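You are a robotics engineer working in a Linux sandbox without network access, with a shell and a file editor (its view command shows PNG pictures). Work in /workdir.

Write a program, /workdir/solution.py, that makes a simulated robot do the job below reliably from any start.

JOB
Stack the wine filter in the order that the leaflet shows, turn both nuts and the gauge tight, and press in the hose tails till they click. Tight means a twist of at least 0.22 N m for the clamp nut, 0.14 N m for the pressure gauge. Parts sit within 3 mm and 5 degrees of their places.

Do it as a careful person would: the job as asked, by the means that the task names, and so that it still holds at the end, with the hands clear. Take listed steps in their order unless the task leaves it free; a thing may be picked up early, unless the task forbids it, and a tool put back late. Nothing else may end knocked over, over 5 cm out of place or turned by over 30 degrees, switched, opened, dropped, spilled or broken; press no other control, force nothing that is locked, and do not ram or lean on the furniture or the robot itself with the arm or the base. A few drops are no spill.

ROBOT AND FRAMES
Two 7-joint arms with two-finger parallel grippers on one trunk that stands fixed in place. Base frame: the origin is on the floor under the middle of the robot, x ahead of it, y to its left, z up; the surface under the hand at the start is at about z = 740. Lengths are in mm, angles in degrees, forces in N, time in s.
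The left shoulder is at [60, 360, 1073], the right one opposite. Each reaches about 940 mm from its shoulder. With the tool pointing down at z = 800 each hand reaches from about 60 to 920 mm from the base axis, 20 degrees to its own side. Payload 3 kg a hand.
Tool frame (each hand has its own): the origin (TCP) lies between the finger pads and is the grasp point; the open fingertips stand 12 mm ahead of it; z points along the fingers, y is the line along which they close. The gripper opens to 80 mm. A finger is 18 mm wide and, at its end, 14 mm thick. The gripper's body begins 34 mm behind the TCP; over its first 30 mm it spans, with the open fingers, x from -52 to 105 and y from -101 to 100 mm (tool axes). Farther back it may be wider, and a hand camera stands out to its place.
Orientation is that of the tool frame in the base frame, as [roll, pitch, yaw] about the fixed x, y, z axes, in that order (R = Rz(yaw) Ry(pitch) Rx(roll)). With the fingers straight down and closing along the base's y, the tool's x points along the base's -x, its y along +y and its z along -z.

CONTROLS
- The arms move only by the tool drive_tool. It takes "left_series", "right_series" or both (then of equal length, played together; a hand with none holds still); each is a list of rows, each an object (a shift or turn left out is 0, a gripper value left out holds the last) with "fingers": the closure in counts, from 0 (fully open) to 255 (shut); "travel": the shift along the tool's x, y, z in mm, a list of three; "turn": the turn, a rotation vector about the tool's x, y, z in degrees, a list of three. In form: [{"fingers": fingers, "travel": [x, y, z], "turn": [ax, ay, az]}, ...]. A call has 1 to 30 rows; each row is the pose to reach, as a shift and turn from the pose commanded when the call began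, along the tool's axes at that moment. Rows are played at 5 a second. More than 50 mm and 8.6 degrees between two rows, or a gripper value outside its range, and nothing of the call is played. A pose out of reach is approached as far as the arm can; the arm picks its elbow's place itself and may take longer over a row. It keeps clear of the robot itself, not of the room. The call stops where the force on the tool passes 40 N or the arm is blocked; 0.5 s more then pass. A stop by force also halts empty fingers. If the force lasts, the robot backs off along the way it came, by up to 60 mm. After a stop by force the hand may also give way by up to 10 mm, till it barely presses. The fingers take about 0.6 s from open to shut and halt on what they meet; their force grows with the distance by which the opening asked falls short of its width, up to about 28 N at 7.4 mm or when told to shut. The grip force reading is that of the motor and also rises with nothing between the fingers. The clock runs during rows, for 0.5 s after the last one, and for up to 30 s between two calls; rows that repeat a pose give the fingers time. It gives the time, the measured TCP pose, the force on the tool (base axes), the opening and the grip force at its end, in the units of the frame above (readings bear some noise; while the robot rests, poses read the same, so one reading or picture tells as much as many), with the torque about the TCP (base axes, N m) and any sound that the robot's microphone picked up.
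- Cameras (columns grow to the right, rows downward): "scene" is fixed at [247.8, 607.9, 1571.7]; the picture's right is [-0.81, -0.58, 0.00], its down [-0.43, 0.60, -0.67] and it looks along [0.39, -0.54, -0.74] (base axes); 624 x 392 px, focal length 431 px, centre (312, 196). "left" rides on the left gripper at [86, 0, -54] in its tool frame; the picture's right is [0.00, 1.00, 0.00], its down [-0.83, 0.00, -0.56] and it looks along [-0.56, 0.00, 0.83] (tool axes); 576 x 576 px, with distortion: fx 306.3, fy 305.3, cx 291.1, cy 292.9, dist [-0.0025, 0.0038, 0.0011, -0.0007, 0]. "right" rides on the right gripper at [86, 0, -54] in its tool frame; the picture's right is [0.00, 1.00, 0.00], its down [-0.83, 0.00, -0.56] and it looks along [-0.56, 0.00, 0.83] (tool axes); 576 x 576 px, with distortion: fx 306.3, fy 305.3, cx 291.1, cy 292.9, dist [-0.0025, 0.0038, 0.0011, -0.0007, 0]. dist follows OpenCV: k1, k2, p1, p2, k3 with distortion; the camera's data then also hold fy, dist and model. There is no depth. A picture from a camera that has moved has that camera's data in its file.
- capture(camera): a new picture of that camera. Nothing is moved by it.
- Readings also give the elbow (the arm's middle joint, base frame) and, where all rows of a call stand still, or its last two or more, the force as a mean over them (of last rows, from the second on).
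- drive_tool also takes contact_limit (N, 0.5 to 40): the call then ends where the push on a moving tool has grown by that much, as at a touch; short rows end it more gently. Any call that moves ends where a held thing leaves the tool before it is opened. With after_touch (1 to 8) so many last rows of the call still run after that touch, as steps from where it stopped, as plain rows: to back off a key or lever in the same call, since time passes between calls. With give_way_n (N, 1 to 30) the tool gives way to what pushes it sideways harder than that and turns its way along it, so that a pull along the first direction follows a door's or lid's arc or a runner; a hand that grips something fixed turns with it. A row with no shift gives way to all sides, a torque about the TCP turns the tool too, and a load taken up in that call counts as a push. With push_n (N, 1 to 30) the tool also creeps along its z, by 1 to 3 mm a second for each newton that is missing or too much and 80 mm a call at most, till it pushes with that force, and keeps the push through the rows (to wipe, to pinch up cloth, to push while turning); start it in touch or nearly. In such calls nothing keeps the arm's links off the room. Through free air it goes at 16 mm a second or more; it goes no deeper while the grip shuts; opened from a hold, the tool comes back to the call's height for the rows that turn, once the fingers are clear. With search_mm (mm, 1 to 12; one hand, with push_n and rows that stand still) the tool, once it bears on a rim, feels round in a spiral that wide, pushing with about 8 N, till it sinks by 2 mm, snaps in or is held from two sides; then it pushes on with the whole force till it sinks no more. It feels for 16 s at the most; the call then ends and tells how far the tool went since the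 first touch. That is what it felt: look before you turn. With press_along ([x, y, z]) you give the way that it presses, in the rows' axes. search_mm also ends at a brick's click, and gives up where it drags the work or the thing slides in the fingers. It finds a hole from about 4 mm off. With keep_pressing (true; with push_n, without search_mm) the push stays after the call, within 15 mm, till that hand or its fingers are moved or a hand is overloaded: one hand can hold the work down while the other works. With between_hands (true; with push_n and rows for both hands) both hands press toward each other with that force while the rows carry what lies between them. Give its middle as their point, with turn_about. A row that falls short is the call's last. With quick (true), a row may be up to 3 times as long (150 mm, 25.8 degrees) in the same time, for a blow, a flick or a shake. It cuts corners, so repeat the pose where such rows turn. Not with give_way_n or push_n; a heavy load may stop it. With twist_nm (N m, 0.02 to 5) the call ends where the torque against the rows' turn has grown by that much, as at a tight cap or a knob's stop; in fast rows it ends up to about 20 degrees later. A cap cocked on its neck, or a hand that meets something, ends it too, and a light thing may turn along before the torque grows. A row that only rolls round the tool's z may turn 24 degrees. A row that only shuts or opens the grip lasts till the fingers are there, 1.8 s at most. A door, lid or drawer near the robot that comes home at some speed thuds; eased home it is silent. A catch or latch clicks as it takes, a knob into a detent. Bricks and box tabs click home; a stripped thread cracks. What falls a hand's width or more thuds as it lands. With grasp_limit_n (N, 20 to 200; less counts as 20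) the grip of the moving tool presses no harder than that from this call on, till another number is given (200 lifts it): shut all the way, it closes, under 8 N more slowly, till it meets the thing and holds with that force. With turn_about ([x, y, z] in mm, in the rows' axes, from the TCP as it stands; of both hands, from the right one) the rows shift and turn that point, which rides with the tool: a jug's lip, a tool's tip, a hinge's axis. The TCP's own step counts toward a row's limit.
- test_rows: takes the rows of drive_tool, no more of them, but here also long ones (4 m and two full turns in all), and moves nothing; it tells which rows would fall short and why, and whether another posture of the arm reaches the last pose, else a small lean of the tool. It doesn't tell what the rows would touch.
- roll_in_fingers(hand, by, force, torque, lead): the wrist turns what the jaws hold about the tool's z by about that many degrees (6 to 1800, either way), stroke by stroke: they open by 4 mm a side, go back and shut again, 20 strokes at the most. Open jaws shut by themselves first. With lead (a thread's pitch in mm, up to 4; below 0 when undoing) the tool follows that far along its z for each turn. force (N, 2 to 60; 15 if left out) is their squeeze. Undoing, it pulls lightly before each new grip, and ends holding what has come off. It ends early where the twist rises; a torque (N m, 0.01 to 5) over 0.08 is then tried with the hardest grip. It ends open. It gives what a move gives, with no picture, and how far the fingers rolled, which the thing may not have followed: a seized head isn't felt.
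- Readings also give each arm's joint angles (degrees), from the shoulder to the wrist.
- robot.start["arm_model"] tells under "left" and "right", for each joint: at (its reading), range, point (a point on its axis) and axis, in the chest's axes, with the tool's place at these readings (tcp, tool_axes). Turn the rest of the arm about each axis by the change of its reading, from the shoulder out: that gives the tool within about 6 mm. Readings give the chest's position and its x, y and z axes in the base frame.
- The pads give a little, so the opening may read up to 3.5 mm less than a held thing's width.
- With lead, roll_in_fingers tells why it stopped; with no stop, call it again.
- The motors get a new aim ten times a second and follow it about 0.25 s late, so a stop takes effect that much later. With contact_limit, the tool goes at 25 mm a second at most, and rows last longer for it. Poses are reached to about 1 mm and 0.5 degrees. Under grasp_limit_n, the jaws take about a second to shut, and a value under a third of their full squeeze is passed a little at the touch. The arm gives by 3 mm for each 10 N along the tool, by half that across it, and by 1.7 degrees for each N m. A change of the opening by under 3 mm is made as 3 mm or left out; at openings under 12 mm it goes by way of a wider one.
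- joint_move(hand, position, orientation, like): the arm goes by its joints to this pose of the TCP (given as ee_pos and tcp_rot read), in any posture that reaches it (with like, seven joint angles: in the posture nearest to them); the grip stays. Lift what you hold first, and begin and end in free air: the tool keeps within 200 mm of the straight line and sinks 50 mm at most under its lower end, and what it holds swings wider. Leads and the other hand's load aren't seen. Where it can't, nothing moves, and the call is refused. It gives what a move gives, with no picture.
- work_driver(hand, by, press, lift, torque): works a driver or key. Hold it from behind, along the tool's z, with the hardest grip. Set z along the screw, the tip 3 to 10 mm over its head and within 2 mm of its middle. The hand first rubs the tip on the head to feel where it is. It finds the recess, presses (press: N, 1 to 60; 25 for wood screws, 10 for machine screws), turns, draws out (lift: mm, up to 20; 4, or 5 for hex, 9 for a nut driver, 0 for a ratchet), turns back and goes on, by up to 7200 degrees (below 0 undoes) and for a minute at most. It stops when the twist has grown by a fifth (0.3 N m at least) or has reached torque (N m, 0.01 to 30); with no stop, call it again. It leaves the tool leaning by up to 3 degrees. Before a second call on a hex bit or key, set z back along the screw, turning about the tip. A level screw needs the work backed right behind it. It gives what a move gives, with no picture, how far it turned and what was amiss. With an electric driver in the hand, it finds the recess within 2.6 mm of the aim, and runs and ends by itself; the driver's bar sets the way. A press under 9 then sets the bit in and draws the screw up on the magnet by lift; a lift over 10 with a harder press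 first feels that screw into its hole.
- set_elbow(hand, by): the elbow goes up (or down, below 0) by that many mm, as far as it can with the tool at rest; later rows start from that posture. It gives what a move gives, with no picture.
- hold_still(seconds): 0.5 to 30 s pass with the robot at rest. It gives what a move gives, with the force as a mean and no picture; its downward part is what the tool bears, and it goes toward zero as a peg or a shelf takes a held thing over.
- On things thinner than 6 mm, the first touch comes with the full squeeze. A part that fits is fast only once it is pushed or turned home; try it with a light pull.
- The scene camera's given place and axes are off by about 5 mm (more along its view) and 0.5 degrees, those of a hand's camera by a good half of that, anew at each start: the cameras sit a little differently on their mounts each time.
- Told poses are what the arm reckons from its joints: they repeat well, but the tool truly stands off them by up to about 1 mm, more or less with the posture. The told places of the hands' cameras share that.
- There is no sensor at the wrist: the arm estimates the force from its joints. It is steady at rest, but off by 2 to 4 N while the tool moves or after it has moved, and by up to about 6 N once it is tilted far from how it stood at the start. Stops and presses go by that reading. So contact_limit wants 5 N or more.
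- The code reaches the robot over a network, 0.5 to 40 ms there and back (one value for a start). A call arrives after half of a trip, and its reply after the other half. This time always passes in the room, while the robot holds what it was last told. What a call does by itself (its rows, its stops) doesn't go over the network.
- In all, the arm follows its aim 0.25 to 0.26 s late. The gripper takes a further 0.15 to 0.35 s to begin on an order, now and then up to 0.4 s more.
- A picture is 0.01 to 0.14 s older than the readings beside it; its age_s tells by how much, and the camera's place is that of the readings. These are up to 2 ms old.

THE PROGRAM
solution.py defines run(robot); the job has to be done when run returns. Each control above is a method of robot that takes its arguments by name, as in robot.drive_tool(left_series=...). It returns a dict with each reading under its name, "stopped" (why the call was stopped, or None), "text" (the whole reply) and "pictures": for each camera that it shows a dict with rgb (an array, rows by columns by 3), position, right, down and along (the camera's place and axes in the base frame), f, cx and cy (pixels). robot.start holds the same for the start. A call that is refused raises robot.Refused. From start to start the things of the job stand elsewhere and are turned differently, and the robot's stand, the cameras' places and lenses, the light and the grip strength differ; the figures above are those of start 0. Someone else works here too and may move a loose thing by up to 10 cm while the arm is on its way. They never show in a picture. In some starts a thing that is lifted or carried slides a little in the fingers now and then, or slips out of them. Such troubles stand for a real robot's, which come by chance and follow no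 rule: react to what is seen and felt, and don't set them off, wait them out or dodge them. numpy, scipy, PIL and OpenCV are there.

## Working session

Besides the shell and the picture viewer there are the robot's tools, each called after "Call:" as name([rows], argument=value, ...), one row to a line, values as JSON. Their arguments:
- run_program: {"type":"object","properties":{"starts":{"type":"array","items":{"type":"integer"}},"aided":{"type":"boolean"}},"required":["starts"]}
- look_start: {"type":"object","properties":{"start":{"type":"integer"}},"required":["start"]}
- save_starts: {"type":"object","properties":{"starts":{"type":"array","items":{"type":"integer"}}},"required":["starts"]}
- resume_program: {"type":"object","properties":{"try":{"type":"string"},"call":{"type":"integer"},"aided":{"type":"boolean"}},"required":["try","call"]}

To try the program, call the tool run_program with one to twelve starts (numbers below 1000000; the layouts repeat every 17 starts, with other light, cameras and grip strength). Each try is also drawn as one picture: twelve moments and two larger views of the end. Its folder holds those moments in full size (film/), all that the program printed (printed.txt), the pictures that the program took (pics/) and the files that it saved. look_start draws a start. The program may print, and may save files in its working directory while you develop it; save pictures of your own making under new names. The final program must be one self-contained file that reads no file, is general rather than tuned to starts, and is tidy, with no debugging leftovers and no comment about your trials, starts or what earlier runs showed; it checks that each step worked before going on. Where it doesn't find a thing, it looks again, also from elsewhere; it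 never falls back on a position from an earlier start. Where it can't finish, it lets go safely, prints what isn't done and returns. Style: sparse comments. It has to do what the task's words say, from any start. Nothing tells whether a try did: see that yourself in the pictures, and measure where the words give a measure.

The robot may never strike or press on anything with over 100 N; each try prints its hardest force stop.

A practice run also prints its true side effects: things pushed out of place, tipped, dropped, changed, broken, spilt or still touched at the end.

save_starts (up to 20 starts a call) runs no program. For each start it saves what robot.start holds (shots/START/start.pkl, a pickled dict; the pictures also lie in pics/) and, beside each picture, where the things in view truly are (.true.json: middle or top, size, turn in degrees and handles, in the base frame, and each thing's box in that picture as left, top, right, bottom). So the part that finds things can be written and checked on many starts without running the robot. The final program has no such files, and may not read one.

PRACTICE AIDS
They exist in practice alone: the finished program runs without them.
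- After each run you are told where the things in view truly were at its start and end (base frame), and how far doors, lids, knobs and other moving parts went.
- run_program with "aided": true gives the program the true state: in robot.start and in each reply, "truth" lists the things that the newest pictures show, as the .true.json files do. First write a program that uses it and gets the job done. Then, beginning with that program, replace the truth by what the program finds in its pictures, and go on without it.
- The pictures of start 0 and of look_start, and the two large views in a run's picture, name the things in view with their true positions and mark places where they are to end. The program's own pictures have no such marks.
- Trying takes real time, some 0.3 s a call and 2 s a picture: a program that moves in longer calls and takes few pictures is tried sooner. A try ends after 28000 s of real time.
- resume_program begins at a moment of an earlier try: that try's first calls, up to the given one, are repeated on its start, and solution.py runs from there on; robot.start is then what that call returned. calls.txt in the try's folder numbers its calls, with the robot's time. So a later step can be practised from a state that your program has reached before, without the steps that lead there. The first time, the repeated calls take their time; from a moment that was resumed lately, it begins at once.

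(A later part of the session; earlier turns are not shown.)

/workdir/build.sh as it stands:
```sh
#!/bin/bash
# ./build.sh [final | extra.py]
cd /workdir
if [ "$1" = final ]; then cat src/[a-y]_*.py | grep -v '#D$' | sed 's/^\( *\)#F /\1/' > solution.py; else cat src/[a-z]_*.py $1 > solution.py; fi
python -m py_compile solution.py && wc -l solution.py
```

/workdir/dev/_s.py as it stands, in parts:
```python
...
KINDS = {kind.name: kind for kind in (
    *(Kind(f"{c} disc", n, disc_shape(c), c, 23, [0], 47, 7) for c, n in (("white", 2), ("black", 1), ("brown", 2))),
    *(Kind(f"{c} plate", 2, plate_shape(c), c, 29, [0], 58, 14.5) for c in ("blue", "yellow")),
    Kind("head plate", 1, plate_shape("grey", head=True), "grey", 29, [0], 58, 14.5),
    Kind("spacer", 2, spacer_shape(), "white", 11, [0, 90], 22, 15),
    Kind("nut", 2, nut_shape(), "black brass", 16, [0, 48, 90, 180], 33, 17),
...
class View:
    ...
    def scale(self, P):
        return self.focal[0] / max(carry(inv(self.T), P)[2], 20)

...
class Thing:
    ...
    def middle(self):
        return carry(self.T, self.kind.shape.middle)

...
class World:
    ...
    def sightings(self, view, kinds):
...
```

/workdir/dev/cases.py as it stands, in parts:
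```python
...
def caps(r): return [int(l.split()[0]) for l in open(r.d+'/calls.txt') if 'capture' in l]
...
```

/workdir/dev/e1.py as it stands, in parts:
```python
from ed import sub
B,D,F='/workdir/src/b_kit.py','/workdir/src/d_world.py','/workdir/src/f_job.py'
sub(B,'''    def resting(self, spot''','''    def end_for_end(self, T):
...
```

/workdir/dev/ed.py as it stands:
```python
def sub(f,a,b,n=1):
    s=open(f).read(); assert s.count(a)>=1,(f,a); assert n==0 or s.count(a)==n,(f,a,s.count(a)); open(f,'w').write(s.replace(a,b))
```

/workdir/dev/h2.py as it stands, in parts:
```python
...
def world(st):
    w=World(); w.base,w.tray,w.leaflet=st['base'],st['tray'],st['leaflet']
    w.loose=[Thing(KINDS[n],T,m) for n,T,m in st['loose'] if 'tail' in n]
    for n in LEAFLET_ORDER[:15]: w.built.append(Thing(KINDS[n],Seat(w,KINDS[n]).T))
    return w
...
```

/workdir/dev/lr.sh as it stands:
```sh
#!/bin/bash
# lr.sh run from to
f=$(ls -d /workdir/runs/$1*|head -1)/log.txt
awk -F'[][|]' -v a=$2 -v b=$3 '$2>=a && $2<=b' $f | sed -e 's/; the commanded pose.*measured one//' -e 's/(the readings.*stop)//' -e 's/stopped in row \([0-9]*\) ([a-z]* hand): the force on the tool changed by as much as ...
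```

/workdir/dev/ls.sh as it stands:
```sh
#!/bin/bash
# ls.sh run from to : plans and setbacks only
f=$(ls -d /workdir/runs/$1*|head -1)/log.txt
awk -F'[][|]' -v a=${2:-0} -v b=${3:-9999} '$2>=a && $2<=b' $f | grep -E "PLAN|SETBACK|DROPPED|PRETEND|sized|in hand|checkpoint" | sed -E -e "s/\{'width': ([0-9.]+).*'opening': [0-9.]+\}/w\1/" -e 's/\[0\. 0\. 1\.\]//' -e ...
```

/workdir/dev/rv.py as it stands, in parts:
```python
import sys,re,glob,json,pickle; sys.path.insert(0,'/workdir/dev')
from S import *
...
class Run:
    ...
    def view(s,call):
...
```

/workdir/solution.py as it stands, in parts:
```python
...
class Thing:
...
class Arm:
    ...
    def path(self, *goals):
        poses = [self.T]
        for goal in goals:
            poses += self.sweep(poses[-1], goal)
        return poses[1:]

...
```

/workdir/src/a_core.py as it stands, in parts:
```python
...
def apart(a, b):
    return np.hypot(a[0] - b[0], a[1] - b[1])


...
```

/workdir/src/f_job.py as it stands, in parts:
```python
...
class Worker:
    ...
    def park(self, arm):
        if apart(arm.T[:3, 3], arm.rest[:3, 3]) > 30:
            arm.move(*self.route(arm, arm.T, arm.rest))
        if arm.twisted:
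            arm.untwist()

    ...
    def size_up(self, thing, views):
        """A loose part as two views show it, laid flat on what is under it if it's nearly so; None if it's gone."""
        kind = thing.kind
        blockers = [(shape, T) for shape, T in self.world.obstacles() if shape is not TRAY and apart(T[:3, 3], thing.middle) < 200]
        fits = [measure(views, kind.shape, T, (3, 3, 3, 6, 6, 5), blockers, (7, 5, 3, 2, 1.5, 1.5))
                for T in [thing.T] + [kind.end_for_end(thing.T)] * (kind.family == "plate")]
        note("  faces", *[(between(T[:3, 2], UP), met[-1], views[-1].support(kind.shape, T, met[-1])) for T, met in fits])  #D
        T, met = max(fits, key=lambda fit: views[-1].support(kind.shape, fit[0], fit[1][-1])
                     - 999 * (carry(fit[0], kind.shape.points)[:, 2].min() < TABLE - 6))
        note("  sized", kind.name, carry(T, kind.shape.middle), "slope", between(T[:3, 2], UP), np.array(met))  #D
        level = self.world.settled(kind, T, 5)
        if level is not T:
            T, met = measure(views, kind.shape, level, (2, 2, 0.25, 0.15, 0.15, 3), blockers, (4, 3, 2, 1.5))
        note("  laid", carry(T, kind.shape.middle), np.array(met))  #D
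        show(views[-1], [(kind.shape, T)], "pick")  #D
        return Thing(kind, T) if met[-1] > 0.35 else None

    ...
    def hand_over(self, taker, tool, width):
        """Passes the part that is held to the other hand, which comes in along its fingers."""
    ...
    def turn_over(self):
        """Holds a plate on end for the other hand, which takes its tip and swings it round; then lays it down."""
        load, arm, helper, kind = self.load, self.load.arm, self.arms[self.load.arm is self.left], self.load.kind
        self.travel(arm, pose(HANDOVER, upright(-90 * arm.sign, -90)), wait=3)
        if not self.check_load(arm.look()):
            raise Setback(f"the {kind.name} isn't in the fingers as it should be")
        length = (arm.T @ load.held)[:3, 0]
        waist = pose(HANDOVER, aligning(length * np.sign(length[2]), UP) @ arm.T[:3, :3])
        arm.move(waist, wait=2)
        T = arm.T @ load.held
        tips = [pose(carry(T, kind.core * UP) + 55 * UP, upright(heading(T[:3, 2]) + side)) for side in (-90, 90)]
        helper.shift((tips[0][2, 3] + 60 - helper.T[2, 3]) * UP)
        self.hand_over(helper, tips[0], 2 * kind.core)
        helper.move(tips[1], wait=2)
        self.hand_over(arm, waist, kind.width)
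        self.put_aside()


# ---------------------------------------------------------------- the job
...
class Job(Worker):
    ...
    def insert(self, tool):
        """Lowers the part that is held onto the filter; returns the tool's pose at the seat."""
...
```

```bash
cd /workdir; dev/lr.sh 034_start303 55 140 210 | cut -c1-230; echo; dev/ls.sh 034_start303; dev/ls.sh 034_start304
```

```text
[55|112] . r drive 18 13 [587.3 44.9 868. ]y10.7l[-0.08 -0.12] F [1.9 2.4 0.4] w 75.90 0.10 q [ 10 39 32 100 -26 49 43] 
[57|118] . r drive 4 13 [585.3 46.5 796.3]y10.7l[-0.22 0.06] F [0.5 0.4 1.6] w 75.90 0.10 q [ 12 47 29 98 -31 43 46] 
[58|118] faces (0.56 0.72 75.87) (178.88 0.77 45.96)
[58|118] sized head plate [585.35 46.35 752.67] slope 0.56 [0.77 0.72]
[58|118] laid [585.3 46.36 752.74] [0.76 0.7 ]
[59|120] . r drive 2 [585.3 46.3 778.7]y10.7l[0.26 0.25] F [0.5 1.4 1.4] w 75.90 0.00 q [ 12 49 28 98 -32 42 46] 
[60|121] . r drive 3 {'contact_limit': 8} [585.5 46.1 754.4]y10.7l[0.26 0.25] F [0.6 2.5 0.2] w 75.90 0.10 q [ 13 52 27 96 -33 40 46] 
[61|123] . r drive 1 255 [585.4 46.1 754.4]y10.7l[0.26 0.25] F [0.9 2.2 0.1] w 57.60 36.90 q [ 13 52 27 96 -33 40 46] 
[62|123] . r test_ 24 [585.4 46.1 754.4]y10.7l[0.26 0.25] F [0.9 2.2 0.1] w 57.60 36.90 q [ 13 52 27 96 -33 40 46] {'every row is in reach': ''}
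[63|129] . r drive 27 [ 459.7 0.3 1029.8]y90.2l[89.73 0.16] F [-0.2 1.9 -4.2] w 57.60 36.80 q [-60 96 80 148 -28 1 -74] 
[64|129] in hand [-0.51 0.16 -0.2 ] [ 0.08 -0.13 -0.05] 0.66 0.66
[65|131] . r drive 4 [ 460.1 -0.3 1029.7]r[-75.74 58.11 58.27] F [ 2.1 1.8 -2.6] w 57.60 36.50 q [-60 98 79 147 -36 2 -83] 
[66|132] . l drive 2 [ 400.6 521.3 1145. ]y-0.3l[ 0.2 -0.1] F [0.7 1.1 1.1] w 80.10 0.00 q [-72 -43 37 138 24 79 -49] 
[67|137] . l drive 21 146 [ 454.7 51.6 1146.9]y-164.3l[-0.36 -0.2 ] F [-1.7 2.2 2.4] w 34.20 0.10 q [ -24 -20 55 119 17 73 -140] 
[68|139] . l drive 6 146 [ 460.5 6.4 1086.6]y-180.0l[-0.2 0. ] F [-0.6 2.3 -1.4] w 34.20 0.00 q [ -22 -7 62 120 7 63 -144] 
[69|140] . l drive 1 255 [ 460.5 6.5 1086.6]y179.9l[-0.1 -0.1] F [-0.6 2.5 -1.4] w 14.10 36.50 q [ -22 -6 62 120 6 63 -144] 
[70|141] . r drive 1 6 [ 460.1 -0.3 1029.7]y105.1l[89.92 0.3 ] F [ 1. 1. -0.7] w 77.70 0.00 q [-60 98 79 147 -36 2 -83] 
[71|142] . r drive 2 [ 459.6 -60.2 1029.6]y105.0l[89.95 0.15] F [ 1.8 2.7 -3.1] w 77.70 0.10 q [-73 99 79 152 -29 11 -89] 
[72|147] . l drive 21 [ 460.2 7. 1085.1]y-15.3l[0.03 0.1 ] F [-2.9 3.4 -1.5] w 13.80 37.50 q [-48 -30 80 118 31 70 3] 
[73|148] . l drive 4 [ 460.2 7.1 1084.9]y0.2l[-0.1 0.1] F [-0.4 2. -0.4] w 13.80 37.20 q [-50 -34 80 118 35 72 16] 
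[74|150] . r drive 5 6 [ 459.8 0.1 1029.8]y104.8l[89.48 -0.42] F [ 2.1 2.2 -3.2] w 77.70 0.10 q [-60 96 80 148 -26 0 -90] 
[75|151] . r drive 1 255 [ 459.5 0. 1029.7]y104.8l[89.48 -0.42] F [ 1.7 1.8 -2.8] w 57.60 36.50 q [-60 96 80 148 -26 0 -90] 
[76|152] . l drive 1 146 [ 459.9 7. 1086. ]y0.1l[-0.1 -0. ] F [ 0.2 -0.3 -0.4] w 33.90 0.00 q [-50 -34 80 118 35 72 16] 
[77|153] . l drive 2 [ 459.5 6.5 1145.9]y0.1l[ 0. -0.1] F [-1. 1.7 0.9] w 33.90 0.10 q [-48 -34 74 112 33 80 17] 
[78|157] . l drive 14 [ 398.1 520.4 1060.1]y0.1l[-0.2 0.1] F [-0.9 1.5 -0.5] w 33.90 0.10 q [-53 -33 26 150 16 62 -38] 
[79|157] . r test_ 25 [ 459.7 0.1 1029.3]y104.8l[89.45 -0.43] F [ 1.7 0.8 -2.3] w 57.60 37.10 q [-60 96 80 148 -26 0 -90] {'every row is in reach': ''}
[80|164] . r drive 28 [401.3 -79.7 801.3]y0.3l[ 0.1 -0.1] F [0.1 3.3 0.3] w 57.60 36.80 q [-100 -21 146 146 35 20 14] 
[81|164] in hand [0.53 0.89 0.8 ] [ 0.06 -0.57 0.54] 0.53 0.53
[82|165] . r drive 2 [400.4 -80.4 777.9]y0.3l[0.3 0.5] F [1.5 3.5 1. ] w 57.60 37.10 q [-101 -25 148 144 44 20 7] 
[83|168] . r drive 10 {'contact_limit': 7} [400.7 -80.8 765.8]y0.3l[0.2 0.5] F [0.7 2.3 1.4] w 57.60 37.10 q [-98 -29 146 142 52 21 1] TOUCH 10; the commanded pose now lies on the row's line, as far along as th
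[84|170] . r drive 1 45 [399.6 -81.4 764.8]y0.3l[0.2 0.5] F [1.4 3.7 0.6] w 65.70 0.20 q [-98 -29 146 142 52 21 1] 
[85|171] . r drive 2 [399.9 -81.1 814.9]y0.3l[0.3 0.5] F [ 0.3 0.3 -0.5] w 65.70 0.10 q [-88 -21 134 146 40 25 10] 
[85|171] PLAN head plate 7.89 left [398.73 -80.78 754.5 ]y-179.7l[0. 0.] {'width': 58.0, 'lift': 0.0, 'gap': 9.0, 'skew': 0.0, 'short': 0.0, 'aside': 0.0, 'opening': 76.0} [0. 0. 1.] None [613.1 199.95 786.35]y
[86|175] . r drive 14 [ 401. -518.7 1061.3]y0.1l[-0.2 0.2] F [0.8 3.5 0.5] w 65.70 0.00 q [-134 63 122 145 -50 84 17] 
[87|181] . r joint 1 {'position': [400.0, -520.0, 1060.0], 'like': [-25.20112364547507, -30.0, 0.0, 140.0, 0.0, 70.0, -25.201123645475064], 'orientation': [180.0, 0.0, 180.0]} [ 400.2 -520.3 1060.2]y-0.2l[ 0.3 
[88|181] . l test_ 26 [ 398.2 520.5 1060.2]y0.1l[-0.1 0.1] F [ 0.7 2.2 -0.7] w 33.90 0.00 q [-53 -33 26 150 16 62 -38] {'every row is in reach': ''}
[89|181] . l test_ 26 [ 398.2 520.5 1060.2]y0.1l[-0.1 0.1] F [ 0.7 2.2 -0.7] w 33.90 0.00 q [-53 -33 26 150 16 62 -38] {'every row is in reach': ''}
[90|186] . l drive 22 13 [399.8 -29. 963.8]y-164.0l[ 0.22 -0.04] F [ 0.8 1.4 -1.1] w 76.20 0.10 q [ 0 4 49 132 -5 45 -111] 
[91|188] . l drive 6 13 [399.1 -81. 869.6]y-179.7l[0.2 0. ] F [-1.2 0.1 -1. ] w 76.20 0.10 q [ 9 26 43 125 -29 39 -108] 
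[93|192] . l drive 4 13 [399. -80.4 807.5]y-179.7l[-0.1 -0.1] F [-1.8 1.9 1.2] w 76.20 0.10 q [ 14 34 36 124 -37 33 -102] 
[94|192] faces (4.69 0.00 -54.49) (175.00 0.00 -29.16)
[94|192] sized head plate [398.49 -81.58 751.88] slope 175.00 [0.81 0. ]
[94|192] laid [398.49 -81.58 751.88] [0.81 0. ]
[94|192] SETBACK the head plate has moved
[95|193] . l drive 2 [400.2 -80.7 870.3]y-179.7l[ 0.1 -0.1] F [-0.7 2.4 -1.5] w 76.20 0.10 q [ 9 26 43 125 -29 39 -108] 
[96|194] . l drive 2 [399.2 -80.5 954.6]y-179.7l[ 0.1 -0.1] F [ 0.1 1.8 -0.8] w 76.20 0.00 q [ 2 16 52 124 -17 48 -115] 
[97|194] . l test_ 19 [399.2 -80.5 954.6]y-179.7l[ 0.1 -0.1] F [ 0.1 1.8 -0.8] w 76.20 0.00 q [ 2 16 52 124 -17 48 -115] {'every row is in reach': ''}
[98|199] . l drive 22 0 [404.8 -87.5 990.1]y-50.0l[11.73 9.98] F [-1.3 1.8 -1.3] w 80.10 0.00 q [ 23 19 33 107 -9 73 9] 
[100|199] . l test_ 16 [404.8 -87.5 990.1]y-50.0l[11.73 9.98] F [-1.3 1.8 -1.3] w 80.10 0.00 q [ 23 19 33 107 -9 73 9] {'every row is in reach': ''}
[101|203] . l drive 19 0 [404.1 -74.4 989.7]y50.0l[-11.69 9.41] F [-1.4 1.1 -1.5] w 80.10 0.20 q [ 23 6 25 125 16 48 88] 
[102|203] world: leaflet [810. 108. 744.]r[ -2.09 -59.97 -3.63] tray [ 639.54 -134.18 739.68]r[ 0.01 -0.01 -0.03]
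[102|203] yellow plate [703.1 718.36 747.4 ] 0 0.93
[102|203] blue plate [691.39 407.94 747.4 ] 0 0.91
[102|203] blue plate [638.85 552.89 747.4 ] 0 0.87
[102|203] white disc [ 546.48 -129.75 759.25] 0 0.86
[102|203] spacer [ 377.66 -221.91 747.9 ] 0 0.85
[102|203] yellow plate [434.06 191.43 747.4 ] 0 0.83
[102|203] white disc [614.27 -99.77 759.25] 0 0.81
[102|203] nut [758.52 147.44 750. ] 0 0.80
[102|203] nut [ 655.45 -272.43 750. ] 0 0.80

[49|66] checkpoint 49 0
[50|97] PRETEND flip right
[58|118] sized head plate [585 46 752] slope 0 [0 0]
[64|129] in hand [-0 0 -0 ] [ 0 -0 -0] 0 0.66
[81|164] in hand [0 0 0 ] [ 0 -0 0] 0 0.53
[85|171] PLAN head plate 7 left [398 -80 754 ]y-179.7l[0. 0.] w58 None [613 199 786]y-75.0l[-0. -0] 
[94|192] sized head plate [398 -81 751] slope 175 [0 0. ]
[94|192] SETBACK the head plate has moved
[102|203] PLAN head plate 9 left [406 -16 763]y-179.7l[0. 0.] w58 None [613 199 786]y-75.0l[-2 -0] 
[112|232] sized head plate [406 -17 753] slope 178 [0 0]
[112|232] SETBACK the head plate lies the other way up
[114|234] PLAN head plate 52 left [406 -17 766 ]y-29.9l[0. 0.] w58 None [406 -17 766 ]y-29.9l[0. 0.] 
[118|241] SETBACK the head plate doesn't lie as expected
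[125|254] PLAN head plate 156 left [406 -17 787 ]y-90.0l[0. 0.] w0 [-12 -48 0. ] [393 -65 787 ]y-90.0l[0. 0.] 
[135|289] PLAN head plate 52 left [407 -23 766]y-30.1l[0. 0.] w58 None [407 -23 766]y-30.1l[0. 0.] 
[141|304] sized head plate [407 -23 753] slope 179 [0 0]
[147|314] in hand [-0 0. -0. ] [ 0 -0 0 ] 0 0.67
[164|349] in hand [-0 -0 0] [ 0 -0 -0] 0 0.55
[168|356] PLAN head plate 8 left [400. -40. 754]y-164.8l[0. 0.] w58 None [613 199 786]y-75.0l[-0. -0] 
[174|365] sized head plate [400 -40 752] slope 0 [0 0]
[180|374] in hand [-0 -0 -0] [-0 -0 -0] 0 0.61
[182|376] in hand [0 0 0] [-0 0 -0] 0 0.60
[49|66] checkpoint 49 0
[50|96] PRETEND flip left
[57|106] sized blue plate [550 536 747] slope 0 [0 0]
[63|117] in hand [-0 -0 -0] [-0 -0 -0] 0 0.70
[81|152] in hand [-3 -0 -0] [0 0 0] 0 0.18
[85|160] PLAN blue plate 8 left [402 -0 754 ]y-60.0l[0. 0.] w58 None [613 199 786]y-74.9l[-0 -0] 
[91|170] sized blue plate [400 2 746] slope 178 [0 0]
[91|170] SETBACK the blue plate has moved
[93|172] PLAN blue plate 8 left [573 389 754 ]y46.3l[0. 0.] w58 None [613 199 786]y-74.9l[-0 -0] 
[101|184] sized blue plate [573 389 747] slope 0 [0 0]
[107|194] in hand [-0 -0 0] [ 0 -0 0] 0 0.72
[109|195] in hand [-0. -0 0] [-0 0 0] 0 0.71
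```

View /workdir/runs/034_start303/film.png

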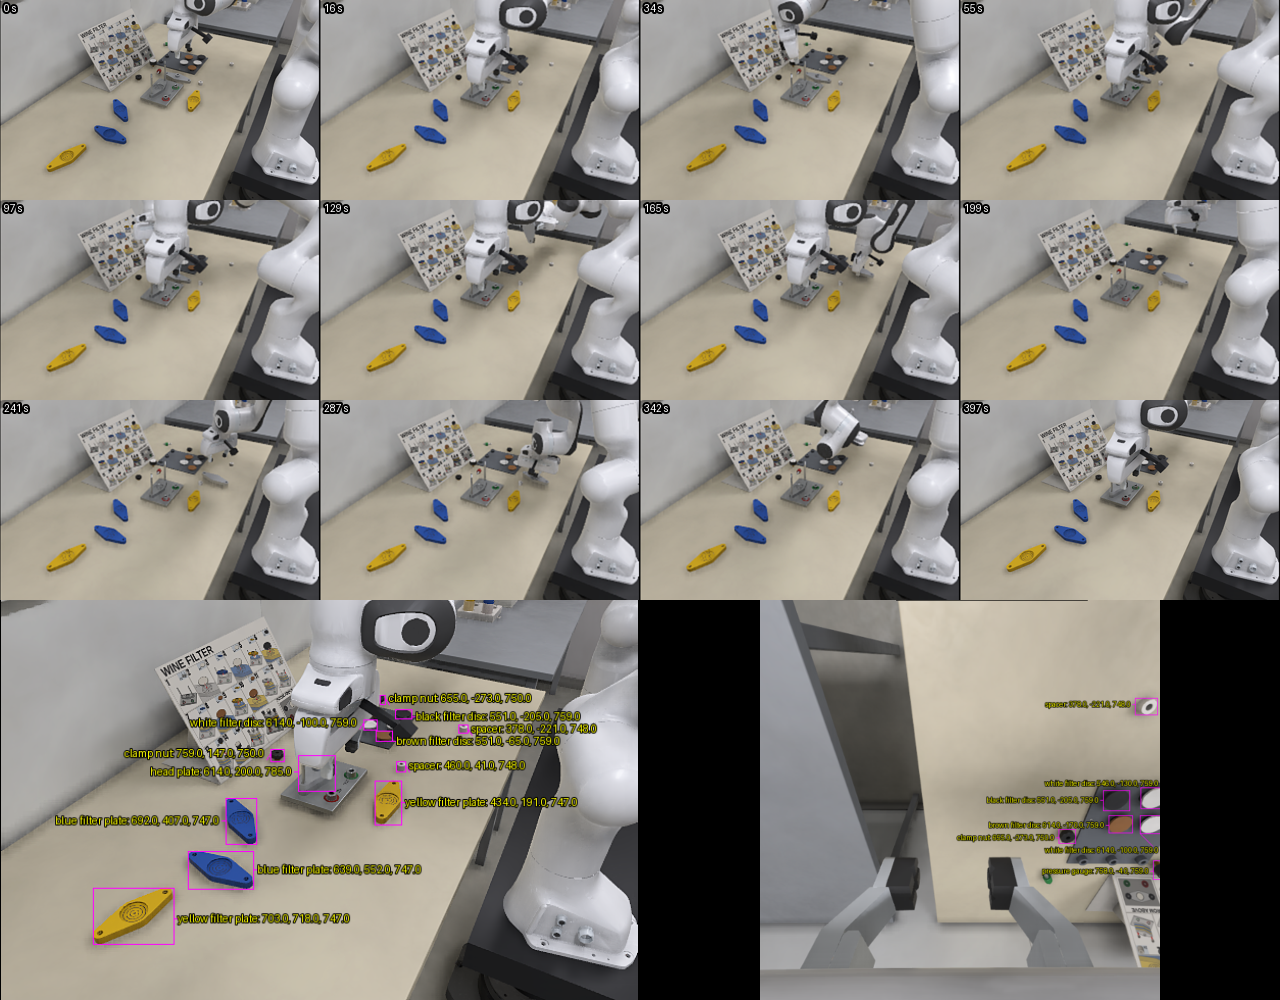

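```bash
cd /workdir && dev/lr.sh 034_start303 112 134 200 | grep -v "^\[1[0-9]*|[0-9]*\] [a-z]* \(disc\|plate\|tail\)\|spacer\|nut\|gauge" | cut -c1-210; cd dev; cat > t20.py <<'E'
from cases import *
r=Run('034_start303'); K=KINDS['head plate']; p=np.array([406,-17,755.]); w=r.world(118)
for c in caps(r):
    if 95<c<142:
        v=r.view(c); print(c,round(v.scale(p),2),[(t.middle.round().tolist(),round(t.slope),round(float(t.merit),2)) for t in w.sightings(v,[K]) if apart(t.middle,p)<50])
E
python t20.py
```

```text
[112|232] faces (1.05 0.41 20.27) (178.91 0.65 34.13)
[112|232] sized head plate [406.51 -17.45 753.45] slope 178.91 [0.7 0.65]
[112|232] laid [406.51 -17.45 753.45] [0.7 0.65]
[112|232] SETBACK the head plate lies the other way up
[113|233] . l drive 2 [407.6 -15. 875.1]y-179.6l[ 0. -0.2] F [ 0.2 1.8 -0.4] w 75.90 0.00 q [ 26 13 21 135 -9 32 -126] 
[114|234] . l drive 2 [407.7 -15.3 955.4]y-179.5l[ 0. -0.1] F [-0.3 1.1 -0.8] w 75.90 0.00 q [ 24 3 23 134 -2 44 -131] 
[114|234] PLAN head plate 52.58 left [406.53 -17.21 766.5 ]y-29.9l[0. 0.] {'width': 58.0, 'lift': 0.0, 'gap': 9.0, 'skew': 0.0, 'short': 0.0, 'aside': 0.0, 'opening': 76.0} [0. 0. 1.] None [406.53 -17
[115|234] . l test_ 26 [407.7 -15.3 955.4]y-179.5l[ 0. -0.1] F [-0.3 1.1 -0.8] w 75.90 0.00 q [ 24 3 23 134 -2 44 -131] {'every row is in reach': ''}
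[116|234] . l test_ 22 [407.7 -15.3 955.4]y-179.5l[ 0. -0.1] F [-0.3 1.1 -0.8] w 75.90 0.00 q [ 24 3 23 134 -2 44 -131] {'every row is in reach': ''}
[117|241] . l drive 24 13 [406.9 -17.2 881.4]y-29.9l[0.11 0.4 ] F [ 0. 2.1 -1.1] w 75.90 0.00 q [ 29 13 18 135 -6 34 22] 
[118|241] SETBACK the head plate doesn't lie as expected
[119|247] . l drive 2 [406.4 -17.2 955. ]y-29.8l[0.11 0.4 ] F [-0.6 0.5 -0.9] w 75.90 0.20 q [ 28 4 19 133 -1 44 18] 
[120|247] . l test_ 6 [406.4 -17.2 955. ]y-29.8l[0.11 0.4 ] F [-0.6 0.5 -0.9] w 75.90 0.20 q [ 28 4 19 133 -1 44 18] {'every row is in reach': ''}
[121|250] . l drive 9 0 [411.6 -23.6 990.4]y-50.0l[11.56 9.56] F [-2.5 1.2 -0.1] w 80.10 0.10 q [ 28 9 20 117 -4 69 0] 
[123|250] . l test_ 16 [411.6 -23.6 990.4]y-50.0l[11.56 9.56] F [-2.5 1.2 -0.1] w 80.10 0.10 q [ 28 9 20 117 -4 69 0] {'every row is in reach': ''}
[124|254] . l drive 19 0 [412.3 -11.7 989.9]y49.8l[-11.51 9.46] F [-0.3 1.7 0.5] w 80.10 0.10 q [ 26 0 16 132 20 49 79] 
[125|254] world: leaflet [810. 108. 744.]r[ -2.09 -59.97 -3.63] tray [ 639.89 -134.51 739.76]r[ 0.01 -0.01 0.1 ]
[125|254] PLAN head plate 156.27 left [406.33 -17.42 787.7 ]y-90.0l[0. 0.] {'width': 0.0, 'lift': 0.0, 'gap': 0.0, 'skew': 0.0, 'short': 0.0, 'aside': 0.0, 'opening': 0.0} [0. 0. 1.] [-12.94 -48.3 0. 
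[126|254] . l test_ 16 [412.3 -11.7 989.9]y49.8l[-11.51 9.46] F [-0.3 1.7 0.5] w 80.10 0.10 q [ 26 0 16 132 20 49 79] {'every row is in reach': ''}
[127|254] . l test_ 21 [412.3 -11.7 989.9]y49.8l[-11.51 9.46] F [-0.3 1.7 0.5] w 80.10 0.10 q [ 26 0 16 132 20 49 79] {'every row is in reach': ''}
[128|272] . l drive 23 255 [406.3 -17. 902.2]y-89.9l[-0. 0.2] F [-0.3 1.8 -0.8] w 0.00 28.60 q [ 28 10 20 135 -5 36 -39] 
[130|278] . l drive 4 255 [406.3 -16.9 829.6]y-90.2l[ 0.1 -0.1] F [0.3 2.9 0.7] w 0.00 28.50 q [ 32 20 14 135 -11 27 -35] 
[131|284] . l drive 30 {'contact_limit': 7} [406.4 -17.3 782. ]y-90.2l[ 0.1 -0. ] F [ 0.3 1.4 -2. ] w 0.00 28.60 q [ 34 27 11 133 -14 21 -32] 
[132|286] . l drive 18 {'contact_limit': 7} [406.3 -17.1 778.6]y-90.2l[ 0.1 -0. ] F [0.4 2.1 0. ] w 0.00 28.20 q [ 34 27 11 133 -15 21 -32] TOUCH 5; the commanded pose now lies on the row's line, as f
[133|287] . l drive 16 {'push_n': 7} [405.2 -25. 778.3]y-90.2l[-0. -0.1] F [ 0. 3.2 -1.1] w 4.20 0.20 q [ 35 28 11 132 -15 21 -31] stopped in row 5 (left hand): the force on the tool passed its limit 
[134|289] . l drive 5 [405.1 -24.4 893.5]y-90.2l[-0. -0.2] F [-1.5 1.7 -0.5] w 0.00 0.10 q [ 30 12 18 134 -6 35 -38] 
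99 1.03 [([406.0, -17.0, 762.0], 2, 0.68)]
102 0.93 [([406.0, -16.0, 761.0], 2, 0.66)]
110 1.59 [([406.0, -18.0, 752.0], 175, 0.86)]
112 2.25 []
118 1.56 []
122 0.99 [([406.0, -17.0, 761.0], 3, 0.67)]
125 0.99 [([406.0, -17.0, 761.0], 4, 0.67)]
129 1.44 [([406.0, -18.0, 753.0], 179, 0.88)]
135 1.52 [([408.0, -23.0, 754.0], 180, 0.87)]
139 1.58 [([407.0, -24.0, 753.0], 177, 0.81)]
141 2.31 []
```

```bash
cd /workdir && python - <<'E'
import sys; sys.path.insert(0,'/workdir/dev')
from ed import sub
F='/workdir/src/f_job.py'
sub(F,'return Thing(kind, T) if met[-1] > 0.35 else None','return Thing(kind, T, 0.7) if met[-1] > 0.35 else None')
sub(F,'''        self.hand_over(arm, waist, kind.width)
''','''        self.hand_over(arm, waist, kind.width)
        self.park(helper)
        self.park(arm)
''')
E
./build.sh final && cp solution.py final_0255.py && ./build.sh
```

```text
1990 solution.py
2112 solution.py
```

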